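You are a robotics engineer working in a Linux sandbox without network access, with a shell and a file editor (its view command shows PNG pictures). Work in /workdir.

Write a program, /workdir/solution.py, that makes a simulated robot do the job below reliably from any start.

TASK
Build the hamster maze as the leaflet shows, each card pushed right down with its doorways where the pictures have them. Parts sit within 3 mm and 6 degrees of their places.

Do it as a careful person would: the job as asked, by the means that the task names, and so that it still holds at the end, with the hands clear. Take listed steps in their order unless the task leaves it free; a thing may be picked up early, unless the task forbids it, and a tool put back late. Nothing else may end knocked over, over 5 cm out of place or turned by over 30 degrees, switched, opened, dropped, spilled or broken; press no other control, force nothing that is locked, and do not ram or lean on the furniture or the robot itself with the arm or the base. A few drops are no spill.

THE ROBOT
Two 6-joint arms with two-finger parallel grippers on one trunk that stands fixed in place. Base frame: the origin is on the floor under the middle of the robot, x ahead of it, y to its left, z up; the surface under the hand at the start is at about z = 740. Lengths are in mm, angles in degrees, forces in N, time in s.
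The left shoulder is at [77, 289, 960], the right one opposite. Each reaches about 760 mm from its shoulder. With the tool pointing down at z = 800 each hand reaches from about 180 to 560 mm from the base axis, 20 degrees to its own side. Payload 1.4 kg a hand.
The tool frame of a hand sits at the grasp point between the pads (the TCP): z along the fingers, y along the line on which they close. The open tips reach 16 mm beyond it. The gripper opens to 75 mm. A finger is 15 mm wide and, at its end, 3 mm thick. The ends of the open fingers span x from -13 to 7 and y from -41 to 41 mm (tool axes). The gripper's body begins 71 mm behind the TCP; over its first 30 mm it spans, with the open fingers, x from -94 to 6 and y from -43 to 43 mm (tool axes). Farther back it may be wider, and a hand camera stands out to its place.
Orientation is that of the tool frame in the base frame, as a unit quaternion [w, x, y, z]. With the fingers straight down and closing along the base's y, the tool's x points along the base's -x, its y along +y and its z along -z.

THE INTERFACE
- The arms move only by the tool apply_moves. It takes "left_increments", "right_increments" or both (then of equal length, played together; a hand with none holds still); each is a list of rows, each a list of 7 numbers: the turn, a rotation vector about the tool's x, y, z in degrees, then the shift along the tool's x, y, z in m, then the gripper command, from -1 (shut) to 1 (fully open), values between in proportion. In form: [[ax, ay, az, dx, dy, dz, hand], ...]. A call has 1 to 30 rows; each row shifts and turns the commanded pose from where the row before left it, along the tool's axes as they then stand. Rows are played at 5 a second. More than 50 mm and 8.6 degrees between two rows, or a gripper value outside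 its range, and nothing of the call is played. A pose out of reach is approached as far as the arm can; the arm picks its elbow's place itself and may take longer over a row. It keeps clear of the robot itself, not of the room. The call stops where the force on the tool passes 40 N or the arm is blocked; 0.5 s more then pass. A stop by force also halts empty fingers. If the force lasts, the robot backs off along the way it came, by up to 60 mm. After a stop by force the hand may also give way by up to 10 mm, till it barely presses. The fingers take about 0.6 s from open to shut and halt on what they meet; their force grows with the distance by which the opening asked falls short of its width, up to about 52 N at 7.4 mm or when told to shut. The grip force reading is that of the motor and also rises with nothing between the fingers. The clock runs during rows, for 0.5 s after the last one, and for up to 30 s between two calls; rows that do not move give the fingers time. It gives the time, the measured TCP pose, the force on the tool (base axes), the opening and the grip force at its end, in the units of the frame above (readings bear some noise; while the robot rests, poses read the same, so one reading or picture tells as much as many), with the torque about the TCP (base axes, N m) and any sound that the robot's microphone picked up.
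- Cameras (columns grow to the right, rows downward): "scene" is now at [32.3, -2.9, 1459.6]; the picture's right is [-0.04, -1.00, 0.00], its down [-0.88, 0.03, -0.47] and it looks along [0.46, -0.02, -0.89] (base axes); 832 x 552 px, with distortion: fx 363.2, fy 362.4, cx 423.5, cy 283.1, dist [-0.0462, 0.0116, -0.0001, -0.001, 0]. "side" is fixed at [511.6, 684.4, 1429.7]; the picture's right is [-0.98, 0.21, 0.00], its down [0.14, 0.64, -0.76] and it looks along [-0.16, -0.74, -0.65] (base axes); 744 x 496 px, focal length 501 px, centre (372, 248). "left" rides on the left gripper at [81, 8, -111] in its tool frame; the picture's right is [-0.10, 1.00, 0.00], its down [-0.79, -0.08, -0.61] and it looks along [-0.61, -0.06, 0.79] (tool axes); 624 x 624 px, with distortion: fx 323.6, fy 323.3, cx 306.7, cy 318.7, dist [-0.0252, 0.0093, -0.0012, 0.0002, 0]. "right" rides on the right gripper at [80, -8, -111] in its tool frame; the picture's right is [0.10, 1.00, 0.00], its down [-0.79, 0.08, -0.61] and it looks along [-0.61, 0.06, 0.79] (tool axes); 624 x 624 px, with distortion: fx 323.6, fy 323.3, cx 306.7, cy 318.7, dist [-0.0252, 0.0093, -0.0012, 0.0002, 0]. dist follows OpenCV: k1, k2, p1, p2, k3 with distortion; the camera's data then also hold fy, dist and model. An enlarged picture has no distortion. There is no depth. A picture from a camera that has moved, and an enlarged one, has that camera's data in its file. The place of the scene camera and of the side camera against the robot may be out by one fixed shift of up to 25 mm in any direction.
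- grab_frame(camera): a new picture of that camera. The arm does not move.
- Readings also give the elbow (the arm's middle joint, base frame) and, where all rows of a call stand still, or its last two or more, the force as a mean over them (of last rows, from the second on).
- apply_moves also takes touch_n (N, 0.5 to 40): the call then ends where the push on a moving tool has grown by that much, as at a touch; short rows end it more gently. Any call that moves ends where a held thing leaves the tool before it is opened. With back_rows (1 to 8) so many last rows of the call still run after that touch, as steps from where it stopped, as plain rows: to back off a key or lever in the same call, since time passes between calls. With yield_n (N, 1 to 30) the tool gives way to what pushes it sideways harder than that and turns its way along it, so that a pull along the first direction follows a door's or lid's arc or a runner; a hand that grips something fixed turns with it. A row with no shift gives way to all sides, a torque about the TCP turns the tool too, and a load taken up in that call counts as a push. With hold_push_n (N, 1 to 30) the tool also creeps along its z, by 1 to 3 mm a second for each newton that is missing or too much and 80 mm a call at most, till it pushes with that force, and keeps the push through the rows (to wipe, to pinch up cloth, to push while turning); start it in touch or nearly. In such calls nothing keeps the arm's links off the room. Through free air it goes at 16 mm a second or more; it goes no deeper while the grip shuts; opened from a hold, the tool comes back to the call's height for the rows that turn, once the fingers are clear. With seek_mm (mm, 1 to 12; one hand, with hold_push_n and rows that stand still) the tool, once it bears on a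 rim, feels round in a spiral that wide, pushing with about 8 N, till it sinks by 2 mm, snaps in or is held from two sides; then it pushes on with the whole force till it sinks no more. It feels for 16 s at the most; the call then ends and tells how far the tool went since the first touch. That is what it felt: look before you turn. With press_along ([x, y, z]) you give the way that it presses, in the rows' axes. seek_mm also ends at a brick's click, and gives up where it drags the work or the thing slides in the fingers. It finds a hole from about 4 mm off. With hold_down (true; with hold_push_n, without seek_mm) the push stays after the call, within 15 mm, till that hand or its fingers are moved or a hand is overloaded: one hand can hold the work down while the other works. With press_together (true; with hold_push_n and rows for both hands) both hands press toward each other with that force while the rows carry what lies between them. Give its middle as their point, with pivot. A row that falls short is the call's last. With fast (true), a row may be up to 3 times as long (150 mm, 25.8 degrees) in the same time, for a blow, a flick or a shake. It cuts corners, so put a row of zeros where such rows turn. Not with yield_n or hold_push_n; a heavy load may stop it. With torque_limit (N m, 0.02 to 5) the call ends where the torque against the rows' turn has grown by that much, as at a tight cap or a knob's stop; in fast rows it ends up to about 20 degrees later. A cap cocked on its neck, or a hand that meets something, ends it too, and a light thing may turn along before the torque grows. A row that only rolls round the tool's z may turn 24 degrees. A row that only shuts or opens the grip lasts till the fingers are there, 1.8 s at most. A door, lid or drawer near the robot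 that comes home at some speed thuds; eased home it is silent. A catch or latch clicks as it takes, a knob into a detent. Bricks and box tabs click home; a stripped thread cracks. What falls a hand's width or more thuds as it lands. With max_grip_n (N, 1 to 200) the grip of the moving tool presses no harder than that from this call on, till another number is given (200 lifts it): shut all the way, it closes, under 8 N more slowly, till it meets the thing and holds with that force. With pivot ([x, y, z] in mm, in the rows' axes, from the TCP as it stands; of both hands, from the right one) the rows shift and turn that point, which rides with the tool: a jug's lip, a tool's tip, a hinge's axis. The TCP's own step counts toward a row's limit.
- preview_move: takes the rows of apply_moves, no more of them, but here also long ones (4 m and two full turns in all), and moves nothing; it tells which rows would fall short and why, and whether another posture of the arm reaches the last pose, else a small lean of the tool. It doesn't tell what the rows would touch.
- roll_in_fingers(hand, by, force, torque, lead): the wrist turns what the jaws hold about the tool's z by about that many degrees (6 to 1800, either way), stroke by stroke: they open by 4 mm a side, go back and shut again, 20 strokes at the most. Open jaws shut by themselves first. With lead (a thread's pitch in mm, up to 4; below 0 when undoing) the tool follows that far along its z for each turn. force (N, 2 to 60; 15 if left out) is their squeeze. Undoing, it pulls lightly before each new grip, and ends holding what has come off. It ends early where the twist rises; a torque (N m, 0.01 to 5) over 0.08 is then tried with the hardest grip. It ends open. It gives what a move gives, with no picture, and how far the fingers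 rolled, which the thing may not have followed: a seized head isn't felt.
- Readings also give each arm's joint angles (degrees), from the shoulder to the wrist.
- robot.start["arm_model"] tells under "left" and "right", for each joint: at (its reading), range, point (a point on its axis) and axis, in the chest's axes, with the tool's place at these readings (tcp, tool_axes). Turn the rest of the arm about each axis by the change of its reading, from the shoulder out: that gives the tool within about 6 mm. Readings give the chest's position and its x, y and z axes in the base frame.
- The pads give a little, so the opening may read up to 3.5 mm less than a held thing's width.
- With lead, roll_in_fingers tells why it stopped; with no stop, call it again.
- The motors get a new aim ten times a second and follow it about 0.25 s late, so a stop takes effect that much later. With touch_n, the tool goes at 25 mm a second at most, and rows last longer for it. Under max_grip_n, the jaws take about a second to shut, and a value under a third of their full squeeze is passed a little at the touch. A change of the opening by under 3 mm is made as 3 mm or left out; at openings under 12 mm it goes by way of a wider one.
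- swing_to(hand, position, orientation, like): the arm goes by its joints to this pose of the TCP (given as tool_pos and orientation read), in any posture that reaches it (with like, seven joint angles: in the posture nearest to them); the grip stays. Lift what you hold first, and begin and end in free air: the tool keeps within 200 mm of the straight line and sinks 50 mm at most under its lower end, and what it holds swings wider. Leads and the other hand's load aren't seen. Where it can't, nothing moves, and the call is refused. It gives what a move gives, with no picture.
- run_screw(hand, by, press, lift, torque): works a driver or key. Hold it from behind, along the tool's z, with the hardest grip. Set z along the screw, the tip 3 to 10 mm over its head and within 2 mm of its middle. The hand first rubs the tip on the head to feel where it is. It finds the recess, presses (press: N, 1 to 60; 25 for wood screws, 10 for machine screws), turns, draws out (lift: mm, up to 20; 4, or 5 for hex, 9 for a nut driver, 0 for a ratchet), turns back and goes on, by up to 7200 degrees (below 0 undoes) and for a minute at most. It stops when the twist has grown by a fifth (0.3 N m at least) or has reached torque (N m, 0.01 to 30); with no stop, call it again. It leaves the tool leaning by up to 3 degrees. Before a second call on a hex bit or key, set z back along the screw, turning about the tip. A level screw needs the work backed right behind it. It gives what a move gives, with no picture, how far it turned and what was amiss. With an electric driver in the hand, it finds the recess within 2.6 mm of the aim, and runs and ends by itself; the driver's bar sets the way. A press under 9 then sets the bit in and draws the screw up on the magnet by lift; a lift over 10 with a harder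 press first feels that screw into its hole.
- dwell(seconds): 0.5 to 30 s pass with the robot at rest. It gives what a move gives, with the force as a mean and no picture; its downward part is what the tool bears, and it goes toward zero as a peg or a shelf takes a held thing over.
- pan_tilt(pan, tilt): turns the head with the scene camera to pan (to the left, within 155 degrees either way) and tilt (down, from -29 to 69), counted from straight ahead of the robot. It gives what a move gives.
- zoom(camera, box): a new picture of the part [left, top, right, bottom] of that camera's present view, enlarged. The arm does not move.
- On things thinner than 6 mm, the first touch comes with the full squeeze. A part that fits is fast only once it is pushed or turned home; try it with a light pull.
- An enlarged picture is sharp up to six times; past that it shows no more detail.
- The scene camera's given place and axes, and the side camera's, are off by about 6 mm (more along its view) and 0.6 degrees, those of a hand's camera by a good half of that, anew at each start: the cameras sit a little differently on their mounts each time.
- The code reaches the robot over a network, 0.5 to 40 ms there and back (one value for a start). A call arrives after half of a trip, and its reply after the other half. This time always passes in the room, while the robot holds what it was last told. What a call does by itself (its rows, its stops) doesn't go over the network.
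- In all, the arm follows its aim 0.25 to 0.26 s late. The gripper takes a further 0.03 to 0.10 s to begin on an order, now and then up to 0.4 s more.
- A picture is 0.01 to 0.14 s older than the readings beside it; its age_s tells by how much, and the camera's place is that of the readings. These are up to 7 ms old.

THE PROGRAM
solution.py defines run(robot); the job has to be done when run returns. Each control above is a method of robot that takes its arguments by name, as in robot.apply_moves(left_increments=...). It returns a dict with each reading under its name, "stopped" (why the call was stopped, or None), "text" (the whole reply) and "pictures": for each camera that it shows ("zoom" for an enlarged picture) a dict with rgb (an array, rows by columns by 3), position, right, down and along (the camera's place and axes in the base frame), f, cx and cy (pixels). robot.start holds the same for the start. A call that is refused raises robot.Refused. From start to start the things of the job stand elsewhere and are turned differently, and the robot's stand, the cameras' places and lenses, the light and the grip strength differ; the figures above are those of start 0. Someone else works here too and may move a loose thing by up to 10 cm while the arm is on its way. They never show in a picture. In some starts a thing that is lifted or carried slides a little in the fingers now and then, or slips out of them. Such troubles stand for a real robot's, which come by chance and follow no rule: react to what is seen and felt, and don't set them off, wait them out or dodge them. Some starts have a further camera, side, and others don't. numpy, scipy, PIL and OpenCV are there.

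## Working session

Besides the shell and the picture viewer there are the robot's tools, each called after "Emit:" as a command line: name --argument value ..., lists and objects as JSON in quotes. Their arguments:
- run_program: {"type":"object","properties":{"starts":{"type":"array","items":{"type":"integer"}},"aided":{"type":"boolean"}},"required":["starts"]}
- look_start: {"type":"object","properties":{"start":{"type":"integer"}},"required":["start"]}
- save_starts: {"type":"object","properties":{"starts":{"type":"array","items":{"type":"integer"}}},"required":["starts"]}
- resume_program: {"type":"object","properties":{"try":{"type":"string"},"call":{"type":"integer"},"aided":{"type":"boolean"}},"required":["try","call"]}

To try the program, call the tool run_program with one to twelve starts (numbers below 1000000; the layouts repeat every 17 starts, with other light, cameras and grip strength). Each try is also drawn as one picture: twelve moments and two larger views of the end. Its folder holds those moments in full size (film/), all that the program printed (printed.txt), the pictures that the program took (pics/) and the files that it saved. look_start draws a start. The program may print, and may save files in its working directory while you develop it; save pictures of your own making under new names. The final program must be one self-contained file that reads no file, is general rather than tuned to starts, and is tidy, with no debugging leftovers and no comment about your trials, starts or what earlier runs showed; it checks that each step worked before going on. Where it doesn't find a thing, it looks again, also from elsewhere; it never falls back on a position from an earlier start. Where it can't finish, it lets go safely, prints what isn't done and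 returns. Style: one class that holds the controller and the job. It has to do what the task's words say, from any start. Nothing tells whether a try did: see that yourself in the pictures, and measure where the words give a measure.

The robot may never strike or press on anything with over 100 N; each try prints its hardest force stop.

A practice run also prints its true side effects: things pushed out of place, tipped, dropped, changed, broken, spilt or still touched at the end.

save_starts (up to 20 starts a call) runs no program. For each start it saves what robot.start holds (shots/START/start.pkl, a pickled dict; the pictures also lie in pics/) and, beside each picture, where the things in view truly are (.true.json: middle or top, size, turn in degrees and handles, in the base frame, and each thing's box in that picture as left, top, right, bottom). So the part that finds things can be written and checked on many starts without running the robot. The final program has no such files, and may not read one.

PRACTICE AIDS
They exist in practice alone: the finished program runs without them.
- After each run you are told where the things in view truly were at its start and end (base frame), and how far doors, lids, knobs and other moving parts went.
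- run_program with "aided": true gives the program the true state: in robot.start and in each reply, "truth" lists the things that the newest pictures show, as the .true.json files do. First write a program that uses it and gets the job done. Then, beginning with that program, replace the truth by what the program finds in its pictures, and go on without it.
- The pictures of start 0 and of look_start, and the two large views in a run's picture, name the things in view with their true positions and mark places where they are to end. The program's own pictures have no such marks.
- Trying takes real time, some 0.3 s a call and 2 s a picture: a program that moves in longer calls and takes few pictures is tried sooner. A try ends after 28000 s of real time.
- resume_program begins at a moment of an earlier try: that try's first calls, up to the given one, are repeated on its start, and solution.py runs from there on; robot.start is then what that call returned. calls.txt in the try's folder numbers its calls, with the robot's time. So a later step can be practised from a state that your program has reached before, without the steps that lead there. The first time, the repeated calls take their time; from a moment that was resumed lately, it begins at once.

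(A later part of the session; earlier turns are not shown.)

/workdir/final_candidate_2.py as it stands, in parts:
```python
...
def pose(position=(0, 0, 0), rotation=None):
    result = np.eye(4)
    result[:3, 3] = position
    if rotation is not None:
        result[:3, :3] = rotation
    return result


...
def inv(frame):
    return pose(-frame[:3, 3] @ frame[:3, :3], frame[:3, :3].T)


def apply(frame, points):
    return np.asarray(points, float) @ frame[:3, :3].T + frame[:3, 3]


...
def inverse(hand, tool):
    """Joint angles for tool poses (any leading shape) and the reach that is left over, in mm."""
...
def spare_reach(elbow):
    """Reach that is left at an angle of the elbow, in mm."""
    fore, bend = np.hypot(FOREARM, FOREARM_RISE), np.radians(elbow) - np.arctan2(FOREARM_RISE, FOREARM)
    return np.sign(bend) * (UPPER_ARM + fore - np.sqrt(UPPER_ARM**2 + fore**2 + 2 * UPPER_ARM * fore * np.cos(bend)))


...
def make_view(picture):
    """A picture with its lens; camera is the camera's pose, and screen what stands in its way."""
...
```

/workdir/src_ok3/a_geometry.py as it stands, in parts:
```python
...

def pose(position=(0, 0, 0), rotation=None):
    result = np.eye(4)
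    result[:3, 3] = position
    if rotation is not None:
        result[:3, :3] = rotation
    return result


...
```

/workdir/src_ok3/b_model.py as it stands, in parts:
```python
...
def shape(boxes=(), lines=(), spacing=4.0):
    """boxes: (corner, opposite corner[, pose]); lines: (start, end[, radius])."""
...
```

```bash
cd /workdir; md5sum solution.py; sed -n 165,232p runs/049_start247/calls.txt | tr '\n' ';'; echo; ls runs/049_start247/pics | grep png | sort -n | tail -24 | tr '\n' ' '
```

```text
f2b9a669b8785f4a85526525229f7029  solution.py
165 300.1 s grab_frame;166 300.4 s zoom;167 311.4 s apply_moves;168 312.7 s apply_moves;169 313.7 s dwell;170 314.8 s apply_moves;171 314.8 s grab_frame;172 315.0 s zoom;173 326.3 s apply_moves;174 328.8 s apply_moves;175 329.8 s dwell;176 335.8 s apply_moves;177 336.8 s dwell;178 338.1 s apply_moves;179 338.1 s grab_frame;180 338.2 s zoom;181 363.3 s apply_moves;182 369.6 s apply_moves;183 370.6 s dwell;184 370.7 s grab_frame;185 370.8 s zoom;186 371.9 s apply_moves;187 372.9 s dwell;188 373.0 s grab_frame;189 373.1 s zoom;190 373.8 s swing_to;191 374.9 s dwell;192 375.6 s swing_to;193 376.6 s dwell;194 377.3 s swing_to;195 378.3 s dwell;196 379.0 s swing_to;197 380.0 s dwell;198 380.8 s swing_to;199 381.8 s dwell;200 382.5 s swing_to;201 383.5 s dwell;202 385.6 s apply_moves;203 386.6 s dwell;204 386.6 s grab_frame;205 387.5 s zoom;206 388.3 s swing_to;207 389.3 s dwell;208 390.1 s swing_to;209 391.1 s dwell;210 391.8 s swing_to;211 392.8 s dwell;212 393.5 s swing_to;213 394.5 s dwell;214 395.3 s swing_to;215 396.3 s dwell;216 397.0 s swing_to;217 398.0 s dwell;218 399.7 s apply_moves;219 399.7 s grab_frame;220 401.2 s zoom;221 403.7 s apply_moves;222 404.7 s dwell;223 404.7 s grab_frame;224 409.9 s apply_moves;225 410.9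 s dwell;226 425.7 s apply_moves;227 426.8 s dwell;228 441.5 s apply_moves;229 442.3 s swing_to;230 443.3 s dwell;231 456.1 s swing_to;232 457.1 s dwell;
147_left.png 148_zoom.png 154_left.png 155_zoom.png 159_left.png 164_left.png 167_scene.png 168_zoom.png 171_left.png 191_right.png 192_zoom.png 198_right.png 199_zoom.png 207_left.png 208_zoom.png 213_left.png 214_zoom.png 217_left.png 218_zoom.png 234_left.png 235_zoom.png 249_left.png 250_zoom.png 254_left.png 
```

View /workdir/runs/049_start247/film.png

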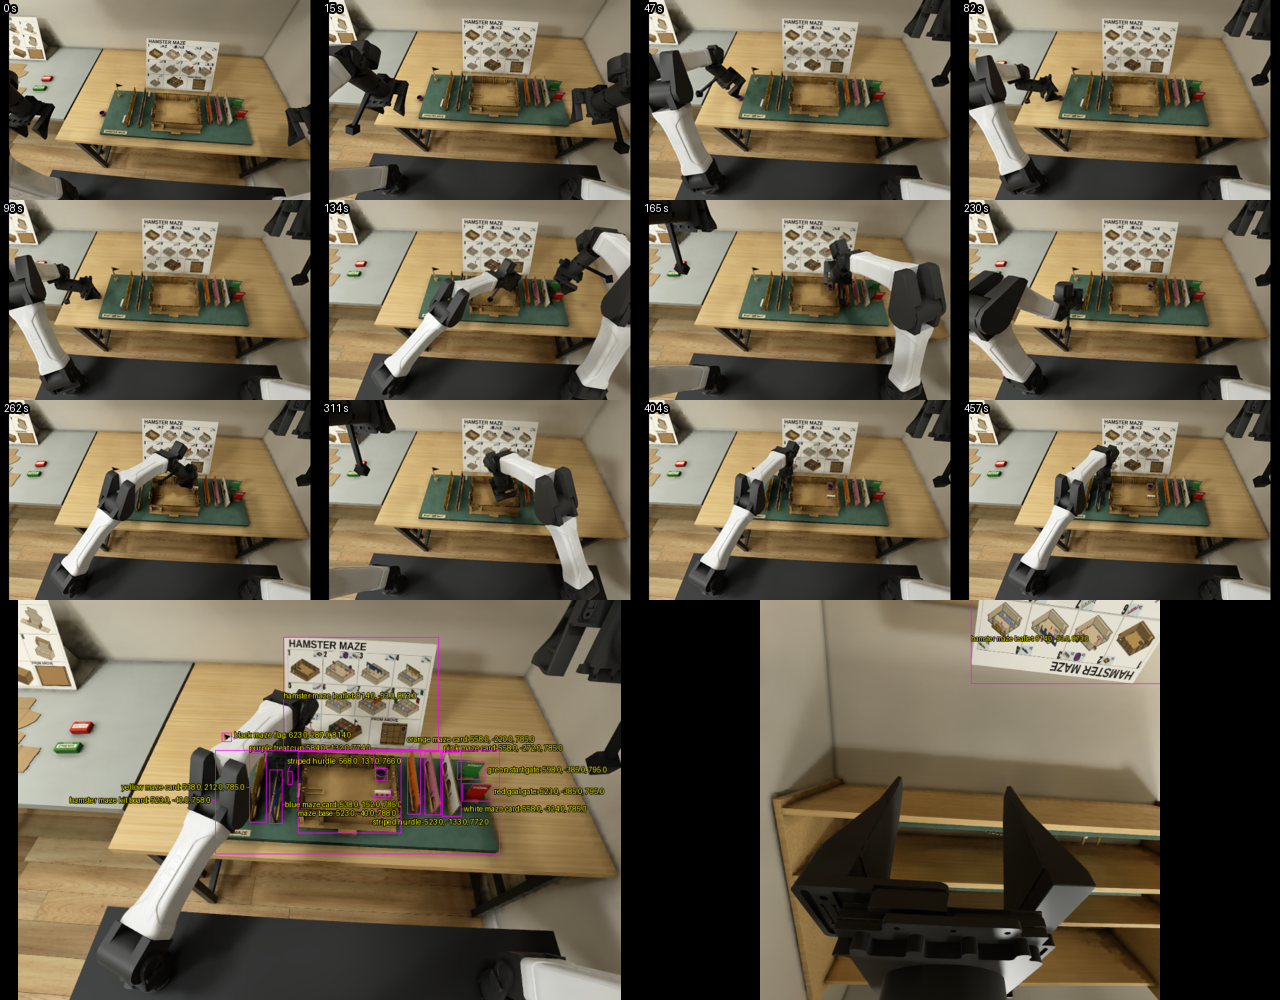

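```bash
cd /workdir; python3 - <<'E'
import cv2,numpy as np,json
d='runs/049_start247/pics/'
names=['192_zoom','199_zoom','208_zoom','214_zoom','218_zoom','235_zoom','249_left','250_zoom','254_left']
ims=[]
for n in names:
    im=cv2.imread(d+n+'.png'); h,w=im.shape[:2]
    s=430/max(h,w); im=cv2.resize(im,None,fx=s,fy=s,interpolation=cv2.INTER_AREA)
    c=np.zeros((430,430,3),np.uint8); c[:im.shape[0],:im.shape[1]]=im
    cv2.putText(c,n,(5,20),0,0.6,(0,255,255),2); ims.append(c)
    j=json.load(open(d+n+'.json'));print(n,j['position'],j['along'])
cv2.imwrite('/tmp/g247.png',np.vstack([np.hstack(ims[i:i+3]) for i in range(0,9,3)]))
E
for s in 213; do ./Q $s; done; ls -d runs/*_start213; grep -n "PICK left hurdle\|PICK right hurdle" -A3 runs/043_start213/log.txt | cut -c1-170
```

```text
192_zoom [341.0, -140.6, 934.5] [0.9115, 0.0461, -0.4086]
199_zoom [550.8, -152.3, 982.3] [-0.2749, 0.2704, -0.9227]
208_zoom [428.9, 123.2, 876.4] [0.9965, -0.0333, -0.0768]
214_zoom [512.0, 96.3, 889.0] [0.9486, 0.2082, -0.2385]
218_zoom [521.6, 93.8, 846.5] [0.9485, 0.191, -0.2526]
235_zoom [522.3, 90.1, 824.4] [0.9488, 0.1926, -0.2501]
249_left [527.8, 90.3, 840.0] [0.9538, 0.1943, -0.2292]
250_zoom [527.7, 90.4, 839.9] [0.9537, 0.1944, -0.2297]
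254_left [506.4, 99.1, 840.4] [0.9199, 0.2031, -0.3355]

21 green gate right 24.5 IN True 
96 red gate right 28.6 SLID@120 IN True 
runs/043_start213
runs/047_start213
93: 161 PICK right hurdle left 31.6 width 12 span 17.0 gape 5 [ -5.01   0.97 -10.25  -6.05 -10.7 ] [ 0.58  0.17 -0.79] [126.25 164.98  25.75]
94- 162 route 1 0.0 19
95- 165 look left 0.82 409 [ 0.56  0.25 -0.28  0.13 -0.24  0.09] [0.15 0.06 0.09 0.04]
96- 166 follow 0.77 120 0.4 [ 0.07 -0.13 -0.35]
--
126: 227 PICK right hurdle right 7.4 width 12 span 12 gape 22  [ 0.04 -0.17 -0.98] [-41.9    6.87  32.9 ]
127- 228 route 1 0.0 63
128- 231 route 1 0.0 84
129- 235 look right 0.83 883 [ 1.2   0.3  -0.38 -0.3   0.07  0.01] [0.05 0.06 0.07 0.02]
--
188: 324 PICK left hurdle left 16.3 width 44 span 44 gape 22  [-0.01 -0.17 -0.98] [-61.84 280.09  20.64]
189- 325 route 1 0.0 20
190- 328 look left 0.87 739 [ 1.16  0.34  0.47  0.08 -0.19 -0.01] [0.09 0.05 0.11 0.02]
191- 329 follow 0.99 147 0.89 [-0.    0.03 -0.02]
--
215: 367 PICK left hurdle left 8.4 width 12 span 12 gape 22  [ 0.33 -0.09 -0.94] [-67.17 329.86  23.44]
216- 368 route 1 0.0 13
217- 371 look left 0.87 907 [-0.02 -0.22  0.02  0.01  0.02  0.  ] [0.07 0.07 0.1  0.02]
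218- 372 follow 0.92 155 1.0 [ 0.34 -0.01  0.05]
```

View /tmp/g247.png

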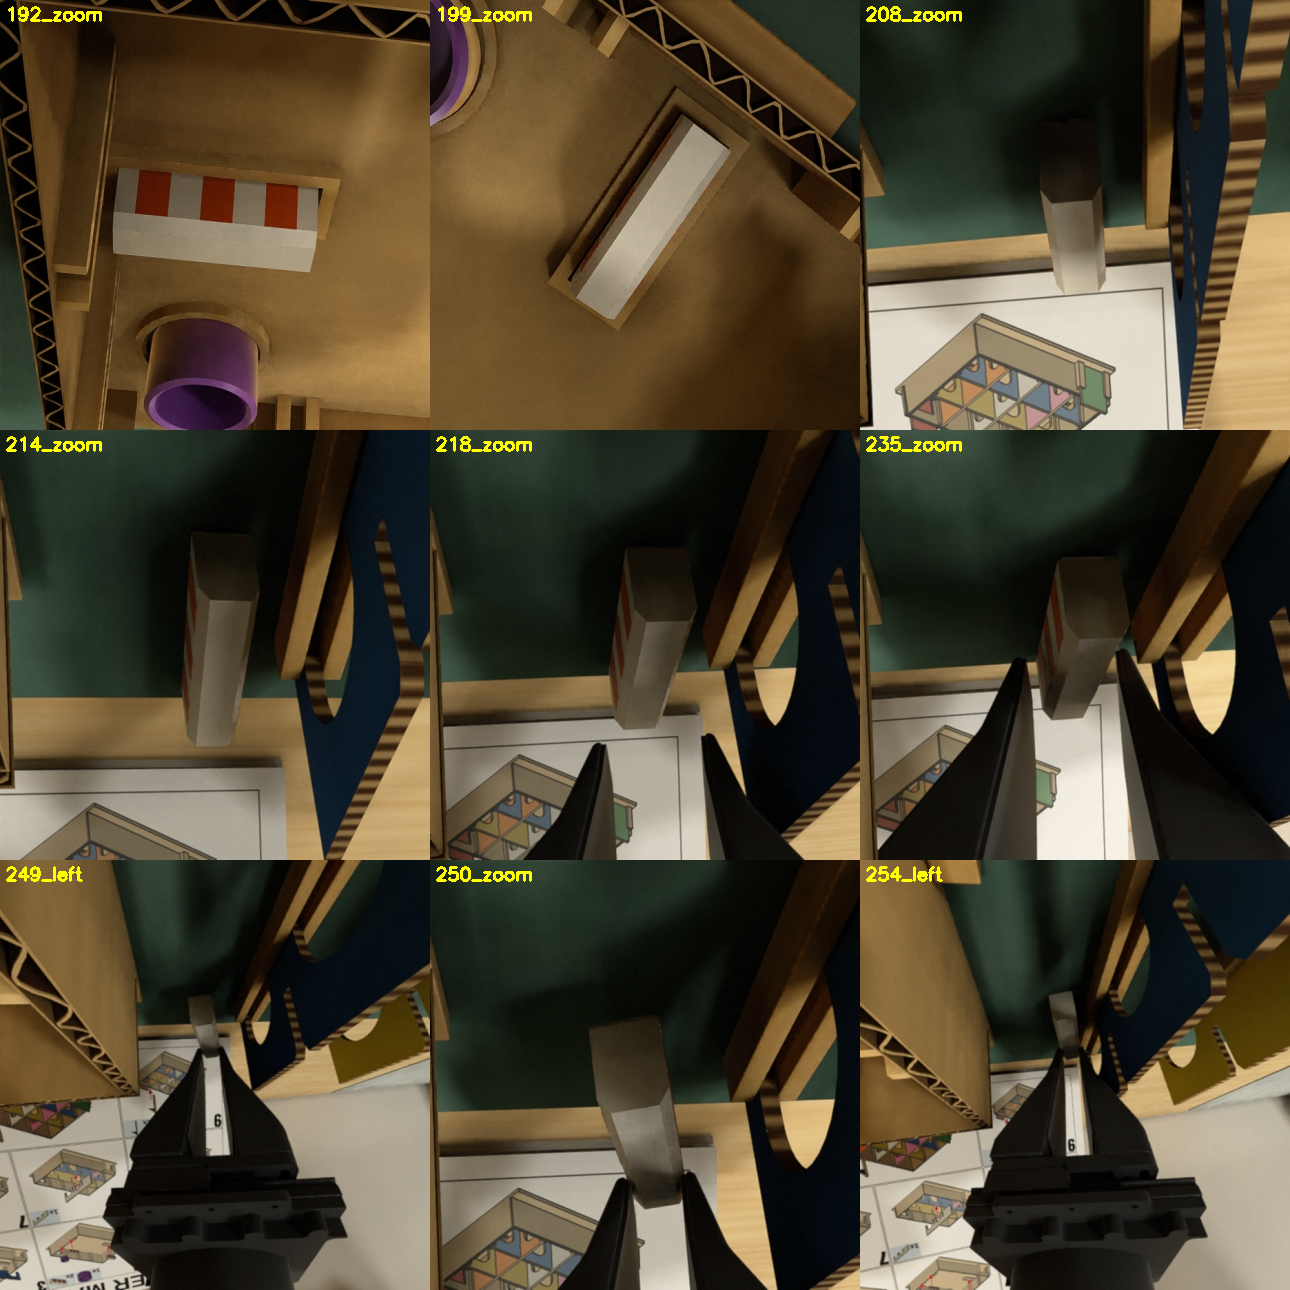

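```bash
cd /workdir; cat > /tmp/j247.py <<'E'
import json,sys,cv2,numpy as np,importlib.util
spec=importlib.util.spec_from_file_location('s','/workdir/final_candidate_2.py');s=importlib.util.module_from_spec(spec);spec.loader.exec_module(s)
np.set_printoptions(precision=1,suppress=True,linewidth=200)
ax=np.array([[-0.10,1,0],[-0.79,-0.08,-0.61],[-0.61,-0.06,0.79]]);u,_,w=np.linalg.svd(ax.T)
mount=s.pose([81,8,-111],u@w)
for n in ['207_left','213_left','217_left','234_left','249_left','254_left']:
    p=json.load(open('/workdir/runs/049_start247/pics/'+n+'.json'));p['rgb']=np.zeros((9,9,3))
    v=s.make_view(p);tool=v.camera@s.inv(mount)
    j,r=s.inverse('left',tool)
    print(n,'tip',s.apply(tool,s.FINGERTIP),'z',tool[:3,2].round(2).tolist(),'joints',j,'reach',round(r,1),'spare',round(s.spare_reach(j[2]),1))
print([(e,round(s.spare_reach(e),1)) for e in (25,29,33,37,41,45,50)])
E
python3 /tmp/j247.py; grep -n "def stroke" -A10 src/f_class.py; grep -n "def note" -A14 src/f_class.py; grep -n "def play" -A34 src/f_class.py;  sed -n 93,126p runs/043_start213/log.txt | cut -c1-160
```

```text
207_left tip [577.  118.3 851. ] z [0.74, -0.02, -0.67] joints [ 23.1  35.1  96.6   2.5 105.9  19.7] reach 129.1 spare 129.1
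213_left tip [650.5 127.7 839.8] z [0.6, 0.18, -0.78] joints [ 20.8  65.1  38.3  44.2 112.5  29.6] reach 11.8 spare 11.8
217_left tip [659.9 122.7 795.2] z [0.59, 0.17, -0.79] joints [ 20.8  72.8  33.   42.3 111.6  28.8] reach 7.2 spare 7.2
234_left tip [660.7 119.4 773.6] z [0.59, 0.17, -0.79] joints [ 21.1  74.9  33.7  39.6 112.   29.1] reach 7.8 spare 7.8
249_left tip [667.2 119.6 792.1] z [0.61, 0.17, -0.77] joints [ 20.9  74.4  30.9  41.3 112.   29.1] reach 5.8 spare 5.8
254_left tip [639.1 130.3 777.1] z [0.51, 0.2, -0.84] joints [ 20.8  74.7  31.1  48.1 111.6  29. ] reach 5.9 spare 5.9
[(25, np.float64(2.5)), (29, np.float64(4.6)), (33, np.float64(7.3)), (37, np.float64(10.6)), (41, np.float64(14.5)), (45, np.float64(19.1)), (50, np.float64(25.6))]
96:    def stroke(self, arm, target, step=5.0, **options):
97-        """Go straight up or down to a tool pose, joining the upright line through it where that is within reach."""
98-        above = tool_at(arm)[2, 3] - target[2, 3]
99-        heights = np.linspace(above, 0, int(abs(above) / step) + 2)[1:]
100-        path, leeway = joints_for(arm, np.array([shift(z=z) @ target for z in heights]))
101-        return self.play(arm, path[np.argmax(leeway > 5):], **options)
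102-
103-    def descend(self, arm, target, allowed, step=5.0):
104-        """Come over a tool pose as exactly as is allowed, and go down to it through free air."""
105-        over = shift(z=tool_at(arm)[2, 3] - target[2, 3]) @ target
106-        if joints_for(arm, over)[1] > 5:
23:    def note(self, arm, reply, path=()):
24-        """Take in the readings after a path; the joints trail their motors by the gears' play."""
25-        motors = reading_joints(reply, arm.hand)
26-        for joints in [*(motors + step - path[-1] for step in path), motors]:
27-            arm.joints = np.clip(arm.joints, joints - PLAY, joints + PLAY)
28-        arm.slack, arm.width = (arm.joints - motors) / PLAY, reply[arm.hand + "_gripper_width"]
29-
30-    def swing(self, arm, aim):
31-        """Set the joints' aim outright, which sheds the drift of the rows; gives the reply, or None if refused."""
32-        tool = forward(arm.hand, aim)
33-        try:
34-            reply = self.robot.swing_to(hand=arm.hand, position=tool[:3, 3].tolist(), like=np.insert(aim, 2, 0).tolist(),
35-                                        orientation=np.roll(Rotation.from_matrix(tool[:3, :3]).as_quat(), 1).tolist())
36-        except self.robot.Refused as refusal:  #D
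37-            self.log("REFUSED", refusal)  #D
67:    def play(self, arm, path, free=True, insist=0.0):
68-        """Follow a path of joint angles, with each aim leading by its joint's friction, and wait till the joints rest.
69-
70-        In free air the friction is learnt anew; insist is how much more of its lead a joint that lags may keep.
71-        """
72-        start = last = arm.joints
73-        lag = np.clip(arm.aim - start, arm.friction[0] - insist, arm.friction[1] + insist)
74-        low, high, aims = np.minimum(arm.friction[0], lag), np.maximum(arm.friction[1], lag), []
75-        lag = np.where((np.array(path) == start).all(0), 0, lag)
76-        for joints in path:
77-            lag, last = np.clip(lag + (8 if len(path) > 1 else 80) * (joints - last), low, high), joints
78-            aims.append(joints + lag)
79-        whole = self.send(arm, aims)[1]
80-        self.note(arm, self.robot.dwell(seconds=0.5), path)
81-        if arm.held and arm.width < arm.held_width - 2:
82-            raise self.Setback("the " + arm.held.name + " has slipped out of the fingers")
83-        whole = whole and not (free and len(path) > 1 and tool_at(arm)[2, 3] > tool_at(arm, path[-1])[2, 3] + BLOCKED)
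84-        if free and whole:
85-            run = path[-1] - [start, *path][-min(3, len(path)) - 1]
86-            for row, sign in enumerate((-1, 1)):
87-                went = (sign * run > (0.3 if len(path) > 1 else 0.02)) & ((sign * (arm.joints - start) > 0.25) | (len(path) == 1))
88-                found = sign * np.clip(sign * (arm.aim - arm.joints), 0.3 * FRICTION, 2 * FRICTION)
89-                arm.friction[row] += 0.35 * went * (found - arm.friction[row])
90-        return whole
91-
92-    def set_grip(self, arm, width, **options):
93-        arm.grip = float(np.clip(width / 37.5 - 1, -1, 1))
94-        self.note(arm, self.send(arm, [arm.aim] * 3, **options)[0])
95-
96-    def stroke(self, arm, target, step=5.0, **options):
97-        """Go straight up or down to a tool pose, joining the upright line through it where that is within reach."""
98-        above = tool_at(arm)[2, 3] - target[2, 3]
99-        heights = np.linspace(above, 0, int(abs(above) / step) + 2)[1:]
100-        path, leeway = joints_for(arm, np.array([shift(z=z) @ target for z in heights]))
101-        return self.play(arm, path[np.argmax(leeway > 5):], **options)
 161 PICK right hurdle left 31.6 width 12 span 17.0 gape 5 [ -5.01   0.97 -10.25  -6.05 -10.7 ] [ 0.58  0.17 -0.79] [126.25 164.98  25.75]
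 162 route 1 0.0 19
 165 look left 0.82 409 [ 0.56  0.25 -0.28  0.13 -0.24  0.09] [0.15 0.06 0.09 0.04]
 166 follow 0.77 120 0.4 [ 0.07 -0.13 -0.35]
 173 look left 0.86 304 [ 0.44  0.47 -0.18  0.07  0.01 -0.02] [0.08 0.05 0.07 0.04]
 174 follow 0.85 137 0.28 [-0.27 -0.03  0.03]
 185 look left 0.78 235 [-0.11 -0.18 -0.33  0.01 -0.1   0.04] [0.11 0.1  0.08 0.06]
 186 follow 0.83 134 0.06 [-0.08  0.04  0.04]
 188 at grasp [ 0.49  0.13  0.8   0.   -0.34 -0.03]
 189 width 10.9
 190 look left 0.76 227 [ 0.63 -0.33  0.38 -0.02 -0.01 -0.01] [0.15 0.1  0.07 0.08]
 191 gripped 0.89 110 [ 0.25 -0.07  0.01  1.16  0.35  0.84] [0.65 0.15 0.24 0.34 0.35 0.17] [ 0.1   0.4  -0.06  1.46 -0.11 -0.08]
 191 gripped 0.26 32 [ 0.38 -0.55  0.02 -1.02 -0.07  2.  ] [0.85 0.2  0.3  1.09 0.48 0.45] [ 0.14  0.29 -0.09 -4.74 -0.18 -2.55]
 191 gripped 0.18 22 [ 0.29 -0.31  0.01  0.16  0.23  2.57] [0.9  0.2  0.31 1.3  0.53 0.73] [ 0.18  0.36 -0.15 -8.6  -0.31 -7.57]
 194 look left 0.86 311 [1.65 0.37 1.46 0.07 0.17 0.06] [0.08 0.05 0.07 0.04]
 194 held 0.81 103 [-0.    0.   -0.06  0.01  0.    0.02] slid 0.81 102 [-0.01 -0.03  0.21] 0.26 
 194 PLACE 16.1 [-42.38  11.52   9.83] [ 0.04 -0.17  0.98] False
 194 route 8 0.0 52
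 197 look left 0.87 837 [ 0.65  0.43  0.07  0.25  0.16 -0.03] [0.04 0.06 0.06 0.02]
 197 held 0.81 102 [-0.    0.09 -0.16  0.05 -0.    0.27] slid 0.82 98 [ 0.02 -1.04 -2.26] 3.62 
 202 look left 0.85 721 [ 0.08  0.77 -0.9  -0.06  0.09  0.03] [0.03 0.07 0.04 0.02]
 202 held 0.84 106 [ 0.   -0.01  0.05  0.23  0.    0.24] slid 0.85 107 [0.02 0.12 0.33] 0.45 
 204 set down [-1.66 -0.62 -0.48 -0.26  0.4   0.12] -0.18
 209 route 1 0.0 63
 212 route 1 0.0 61
 217 look right 0.84 1259 [ 0.45  0.56 -0.23 -0.13 -0.04 -0.07] [0.05 0.08 0.06 0.02]
 218 examine right hurdle [-42.  10.  15.] 0.84 135 0.4 [-43.44  12.71  15.  ] [-0. -0.  1.] [(0.89, 0), (0.8, 180), (0.47, 50), (0.41, 90)]
 218 study [0.89 0.8  0.47 0.41]
 218 route 1 0.0 60
 221 route 1 0.0 63
 226 look left 0.82 1225 [ 0.42  0.33  0.37  0.35  0.05 -0.09] [0.09 0.05 0.07 0.02]
 227 examine right hurdle [-43.44  12.71  15.  ] 0.91 147 0.76 [-43.42  12.52  15.  ] [-0. -0.  1.] [(1.07, 0), (0.94, 180), (0.47, 180), (0.44, 0)]
 227 study [1.96 1.69 0.62 0.57]
 227 PICK right hurdle right 7.4 width 12 span 12 gape 22  [ 0.04 -0.17 -0.98] [-41.9    6.87  32.9 ]
```

```bash
cd /workdir; cat > solution.py <<'E'
def run(robot):
    s=robot.start
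    print({k:s[k] for k in ('left_tool_pos','left_joint angles','left_force','left_gripper_width','stopped') if k in s})
E
```

```text
(no output)
```

Emit:
resume_program --try "runs/049_start247" --call 217

```text
start 247: the program ran to its end; ended at 398 s after 0 calls; force stops 0; side effects: none; picture: runs/050_start247/film.png
truly, at the start (base frame, mm): striped hurdle middle [461.0, 237.0, 766.0], turned 175.0 degrees; striped hurdle middle [646.0, 127.0, 766.0], turned 180.0 degrees; purple treat cup middle [495.0, 374.0, 751.0], turned 180.0 degrees; blue maze card middle [538.0, 150.0, 785.0], turned 0.0 degrees; yellow maze card middle [538.0, 212.0, 785.0], turned 0.0 degrees; pink maze card middle [558.0, -272.0, 785.0], turned 0.0 degrees; white maze card middle [558.0, -324.0, 785.0], turned 0.0 degrees; orange maze card middle [558.0, -220.0, 785.0], turned 0.0 degrees; green start gate middle [598.0, -385.0, 795.0], turned -90.0 degrees; red goal gate middle [523.0, -385.0, 795.0], turned -90.0 degrees; black maze flag middle [623.0, 287.0, 814.0], turned -90.0 degrees
truly, at the end (base frame, mm): striped hurdle middle [523.0, -133.0, 772.0], turned 90.0 degrees; striped hurdle middle [646.0, 127.0, 766.0], turned 179.0 degrees; purple treat cup middle [584.0, -132.0, 774.0], turned -160.0 degrees; blue maze card middle [538.0, 150.0, 785.0], turned 0.0 degrees; yellow maze card middle [538.0, 212.0, 785.0], turned 0.0 degrees; pink maze card middle [558.0, -272.0, 785.0], turned 0.0 degrees; white maze card middle [558.0, -324.0, 785.0], turned 0.0 degrees; orange maze card middle [558.0, -220.0, 785.0], turned 0.0 degrees; green start gate middle [598.0, -385.0, 795.0], turned -90.0 degrees; red goal gate middle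 [523.0, -385.0, 795.0], turned -90.0 degrees; black maze flag middle [623.0, 287.0, 814.0], turned -90.0 degrees; maze base middle [523.0, -40.0, 788.0], turned -90.0 degrees; hamster maze kit board middle [523.0, -40.0, 758.0], turned -90.0 degrees; hamster maze leaflet middle [814.0, -53.0, 873.0], turned -91.0 degrees
{'left_tool_pos': [657.4, 117.4, 794.0], 'left_joint angles': [20.9, 75.0, 0.0, 32.3, 39.7, 112.0, 29.0], 'left_force': [0.9, -0.6, 0.0], 'left_gripper_width': 21.0, 'stopped': None}
```

```bash
cd /workdir; ls; ls src dev; cp final_candidate_2.py solution.py; md5sum solution.py; wc -l src/*.py solution.py
```

```text
L
Q
S
__pycache__
build.py
dev
final_candidate_1.py
final_candidate_2.py
mont.py
pics
runs
shots
solution.py
src
src_ctx10
src_ctx11
src_ctx12
src_ctx3
src_ctx5
src_ctx7
src_ctx8
src_ctx9
src_ok1
src_ok2
src_ok3
start0
tab.py
dev:
D.json
D_out.json
__pycache__
calib.py
cards.py
common.py
data1.py
ed.py
exp1.py
exp2.py
exp3.py
exp4.py
fing.pkl
forced.py
full.py
g1.py
gates.py
hard.py
hook.py
kin0.py
kin1.py
leaf.py
ledge.py
lib.py
lim3.py
mk.py
model0.py
mv0.py
mv1.py
pose3.pkl
pose3b.pkl
prev.py
s.py
t1.py
t10.py
t11.py
t12.py
t13.py
t14.py
t15.py
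t2.pkl
t2.py
t20.py
t21.py
t22.py
t23.py
t24.py
t25.py
t26.py
t27.py
t3.py
t30.py
t31.py
t32.py
t33.py
t34.py
t35.py
t36.py
t37.py
t38.py
t39.py
t4.py
t40.py
t41.py
t42.py
t43.py
t44.py
t45.py
t46.py
t47.py
t48.py
t5.py
t50.py
t51.py
t52.py
t53.py
t54.py
t55.py
t56.py
t57.py
t58.py
t59.py
t6.py
t60.py
t61.py
t7.py
t70.py
t71.py
t72.py
t73.py
t74.py
t75.py
t8.pkl
t8.py
t80.py
t81.py
t82.py
t83.py
t84.py
t85.py
t86.py
t9.py
t90.py
t91.py
t92.py
t93.py
t94.py
t95.py
tri.py
truths.py
v.py
z.py

src:
a_geometry.py
b_model.py
c_vision.py
d_arm.py
e_parts.py
f_class.py
g_see.py
h_job.py
y_run.py
f2b9a669b8785f4a85526525229f7029  solution.py
   155 src/a_geometry.py
   270 src/b_model.py
   384 src/c_vision.py
    96 src/d_arm.py
   295 src/e_parts.py
   195 src/f_class.py
   337 src/g_see.py
   305 src/h_job.py
     4 src/y_run.py
  2000 solution.py
  4041 total
```

```bash
cd /workdir; cat src/f_class.py
```

```text
# ---------------------------------------------------------------- the job


class MazeBuilder:
    """Moves the arms, looks through the cameras and builds the maze part by part."""

    class Setback(Exception):
        """A step that did not work."""

    def __init__(self, robot):
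        self.robot, self.troubles = robot, (self.Setback, robot.Refused)
        self.arms = [new_arm(hand) for hand in SIDES]
        self.parts = kit_parts()
        self.maze, self.board, self.room = maze_shape(), board_shape(), shape()
        self.head_error, self.ruled_out, self.latest = np.eye(4), [], None
        for arm in self.arms:
            arm.joints = arm.aim = reading_joints(robot.start, arm.hand)
            arm.width = robot.start[arm.hand + "_gripper_width"]

    # ------------------------------------------------------------ moving

    def note(self, arm, reply, path=()):
        """Take in the readings after a path; the joints trail their motors by the gears' play."""
        motors = reading_joints(reply, arm.hand)
        for joints in [*(motors + step - path[-1] for step in path), motors]:
            arm.joints = np.clip(arm.joints, joints - PLAY, joints + PLAY)
        arm.slack, arm.width = (arm.joints - motors) / PLAY, reply[arm.hand + "_gripper_width"]

    def swing(self, arm, aim):
        """Set the joints' aim outright, which sheds the drift of the rows; gives the reply, or None if refused."""
        tool = forward(arm.hand, aim)
        try:
            reply = self.robot.swing_to(hand=arm.hand, position=tool[:3, 3].tolist(), like=np.insert(aim, 2, 0).tolist(),
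                                        orientation=np.roll(Rotation.from_matrix(tool[:3, :3]).as_quat(), 1).tolist())
        except self.robot.Refused as refusal:  #D
            self.log("REFUSED", refusal)  #D
            return None  #D
        except self.robot.Refused:
            return None
        arm.aim = aim
        return reply

    def send(self, arm, aims, **options):
        """Play joint aims as rows, or a single one as a swing; gives the reply and whether all were played."""
        aims = np.clip(aims, np.maximum(JOINT_LOW + 1, [-180, -180, 29, -180, -180, -180]), JOINT_HIGH - 1)
        reply = self.swing(arm, aims[0]) if len(aims) == 1 else None
        if reply and not reply["stopped"]:
            return reply, True
        rows, last = [], forward(arm.hand, arm.aim)
        for aim in aims:
            whole = gap(last, forward(arm.hand, aim))
            count = int(max(size(whole[:3]) / 42, size(whole[3:]) / 7.5)) + 1
            for joints in np.linspace(arm.aim, aim, count + 1)[1:]:
                step, last = gap(last, forward(arm.hand, joints)), forward(arm.hand, joints)
                rows.append([*step[3:], *step[:3] / 1000, arm.grip])
            arm.aim = aim
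        for k in range(0, len(rows), 30):
            if not (reply and reply["stopped"]):
                reply = self.robot.apply_moves(**{arm.hand + "_increments": np.array(rows[k:k + 30]).tolist()}, **options)
            if reply["stopped"] or "as far as the arm can" in reply["text"]:
                self.log("SHORT", arm.hand, reply["stopped"], [l for l in reply["text"].split("\n") if " as far" in l])  #D
                arm.aim = reading_joints(reply, arm.hand)
                return self.swing(arm, arm.aim) or reply, False
        return reply, True

    def play(self, arm, path, free=True, insist=0.0):
        """Follow a path of joint angles, with each aim leading by its joint's friction, and wait till the joints rest.

        In free air the friction is learnt anew; insist is how much more of its lead a joint that lags may keep.
        """
        start = last = arm.joints
        lag = np.clip(arm.aim - start, arm.friction[0] - insist, arm.friction[1] + insist)
        low, high, aims = np.minimum(arm.friction[0], lag), np.maximum(arm.friction[1], lag), []
        lag = np.where((np.array(path) == start).all(0), 0, lag)
        for joints in path:
            lag, last = np.clip(lag + (8 if len(path) > 1 else 80) * (joints - last), low, high), joints
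            aims.append(joints + lag)
        whole = self.send(arm, aims)[1]
        self.note(arm, self.robot.dwell(seconds=0.5), path)
        if arm.held and arm.width < arm.held_width - 2:
            raise self.Setback("the " + arm.held.name + " has slipped out of the fingers")
        whole = whole and not (free and len(path) > 1 and tool_at(arm)[2, 3] > tool_at(arm, path[-1])[2, 3] + BLOCKED)
        if free and whole:
            run = path[-1] - [start, *path][-min(3, len(path)) - 1]
            for row, sign in enumerate((-1, 1)):
                went = (sign * run > (0.3 if len(path) > 1 else 0.02)) & ((sign * (arm.joints - start) > 0.25) | (len(path) == 1))
                found = sign * np.clip(sign * (arm.aim - arm.joints), 0.3 * FRICTION, 2 * FRICTION)
                arm.friction[row] += 0.35 * went * (found - arm.friction[row])
        return whole

    def set_grip(self, arm, width, **options):
        arm.grip = float(np.clip(width / 37.5 - 1, -1, 1))
        self.note(arm, self.send(arm, [arm.aim] * 3, **options)[0])

    def stroke(self, arm, target, step=5.0, **options):
        """Go straight up or down to a tool pose, joining the upright line through it where that is within reach."""
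        above = tool_at(arm)[2, 3] - target[2, 3]
        heights = np.linspace(above, 0, int(abs(above) / step) + 2)[1:]
        path, leeway = joints_for(arm, np.array([shift(z=z) @ target for z in heights]))
        return self.play(arm, path[np.argmax(leeway > 5):], **options)

    def descend(self, arm, target, allowed, step=5.0):
        """Come over a tool pose as exactly as is allowed, and go down to it through free air."""
        over = shift(z=tool_at(arm)[2, 3] - target[2, 3]) @ target
        if joints_for(arm, over)[1] > 5:
            self.settle(arm, over, pose(FINGERTIP), allowed)
        if not any(self.stroke(arm, target, step) for _ in range(2)):
            raise self.Setback("the " + arm.hand + " hand has met something on its way down")

    def things(self, without=None):
        """All that stands on and about the board, other than the maze."""
        return joined([self.room] + [moved(part.pose, part.shape) for part in self.parts
                                     if part.pose is not None and part is not without])

    def scenery(self, without=None):
        return solid(joined([self.maze, self.board, self.things(without)]))

    def hand_skin(self, arm):
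        """Points on a hand and on what it holds, in the tool's frame."""
        return np.vstack([hand_points(arm.width)] + ([apply(arm.hold, arm.held.skin)] if arm.held else []))

    def lifted(self, arm, joints, rise):
        """Joint angles that hold the tool higher, drawn toward the shoulder as far as the reach demands."""
        tool = tool_at(arm, joints)
        inward = unit((arm_mount(arm, arm.errors) @ [60, 300 * SIDES[arm.hand], 0, 1] - tool[:, 3])[:2])
        options, leeway = joints_for(arm, np.array([shift(*inward * k, rise) @ tool for k in range(0, 121, 10)]))
        return options[np.argmax(leeway > 8)] if rise and leeway.max() > 8 else joints - [0, rise / 7, 0, 0, 0, 0]

    def route(self, arm, goal):
        """A path to joint angles that keeps the hand and its load over everything, or the best there is."""
        relief = relief_of(self.scenery())
        skin = self.hand_skin(arm)
        routes = []
        for first, second in sorted(itertools.product((0, 30, 70, 120), repeat=2), key=sum):
            stops = [arm.joints, self.lifted(arm, arm.joints, first), self.lifted(arm, goal, second), goal]
            path = [joints for a, b in chain(stops) if size(b - a) > 0.01
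                    for joints in np.linspace(a, b, int(size((b - a) * [8, 8, 7, 5, 5, 4]) / 10) + 2)[1:]]
            points = carried(np.array([tool_at(arm, joints) for joints in [arm.joints, *path, goal]]), skin)
            away = np.minimum(*(np.linalg.norm(points - end, axis=-1) for end in (points[0], points[-1])))
            room = np.select([away < 25, away < 50], [headroom(relief, points, wide) for wide in (0, 5)],
                             headroom(relief, points, 12))
            shortfall = max(0, (np.minimum(14, away / 4) - room)[away > 8].max(initial=0))
            tight = body_room(arm, np.array([arm.joints, *path, goal]), arm.width)
            shortfall += max(0, min(15, tight[0], tight[-1]) - tight.min()) / 2
            routes.append((shortfall, len(routes), path or [goal]))
            if not shortfall:
                break
        shortfall, _, path = min(routes)
        self.log("route", len(routes), round(shortfall, 1), len(path))  #D
        if shortfall > 10:
            raise self.Setback("there is no free way for the " + arm.hand + " hand")
        return path

    def travel(self, arm, goal):
        """Go to joint angles; an arm that is stopped twice tries from a pose in the open."""
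        for stop in (goal, goal, POISED, goal):
            path = self.route(arm, stop)
            if self.play(arm, path[1:-3:2] + path[-3:]) and stop is goal:
                return
        raise self.Setback("the " + arm.hand + " arm is blocked")

    def other(self, arm):
        return self.arms[arm is self.arms[0]]

    def park(self, arm):
        if size(arm.joints - PARKED) > 6:
            self.travel(arm, PARKED)

    def approach(self, arm, target, rise):
        """Go to a safe height over a tool pose, with the other arm out of the way."""
        self.park(self.other(arm))
        self.latest = arm, joints_for(arm, target)[0]
        room = headroom(relief_of(self.scenery()), apply(target, self.hand_skin(arm)), 15).min()
        self.travel(arm, self.lifted(*self.latest, np.clip(15 - room, rise, 95)))

    def settle(self, arm, target, point, allowed, dip=False, rounds=6):
        """Bring a point of the tool to where a tool pose has it, by the few joints that pay their scatter.

        allowed is the miss that counts as one: shifts and turns in the axes of the point's frame. With dip,
        a miss along the arc of the shoulder counts only by its height.
        """
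        for _ in range(rounds):
            slopes, weights = slopes_of(lambda joints: tool_at(arm, joints) @ point, arm.joints), np.eye(6)
            if dip:
                weights[:, 2] = np.where(np.arange(6) == 2, 1, -slopes[:, 1] / slopes[2, 1])
            weights /= allowed[:, None]
            slopes, miss = weights @ slopes, weights @ gap(tool_at(arm) @ point, target @ point)
            choices = []
            for used in map(np.array, itertools.product((False, True), repeat=6)):
                step = used * np.linalg.solve((slopes * used).T @ (slopes * used) + 0.01 * np.eye(6), (slopes * used).T @ miss)
                choices.append((size(miss - slopes @ step)**2 + 0.7 * size(slopes * SCATTER * used)**2, tuple(step)))
            cost, step = min(choices)
            if cost > size(miss)**2 - 0.5 or not self.play(arm, [arm.joints + step], insist=4):
                return
```

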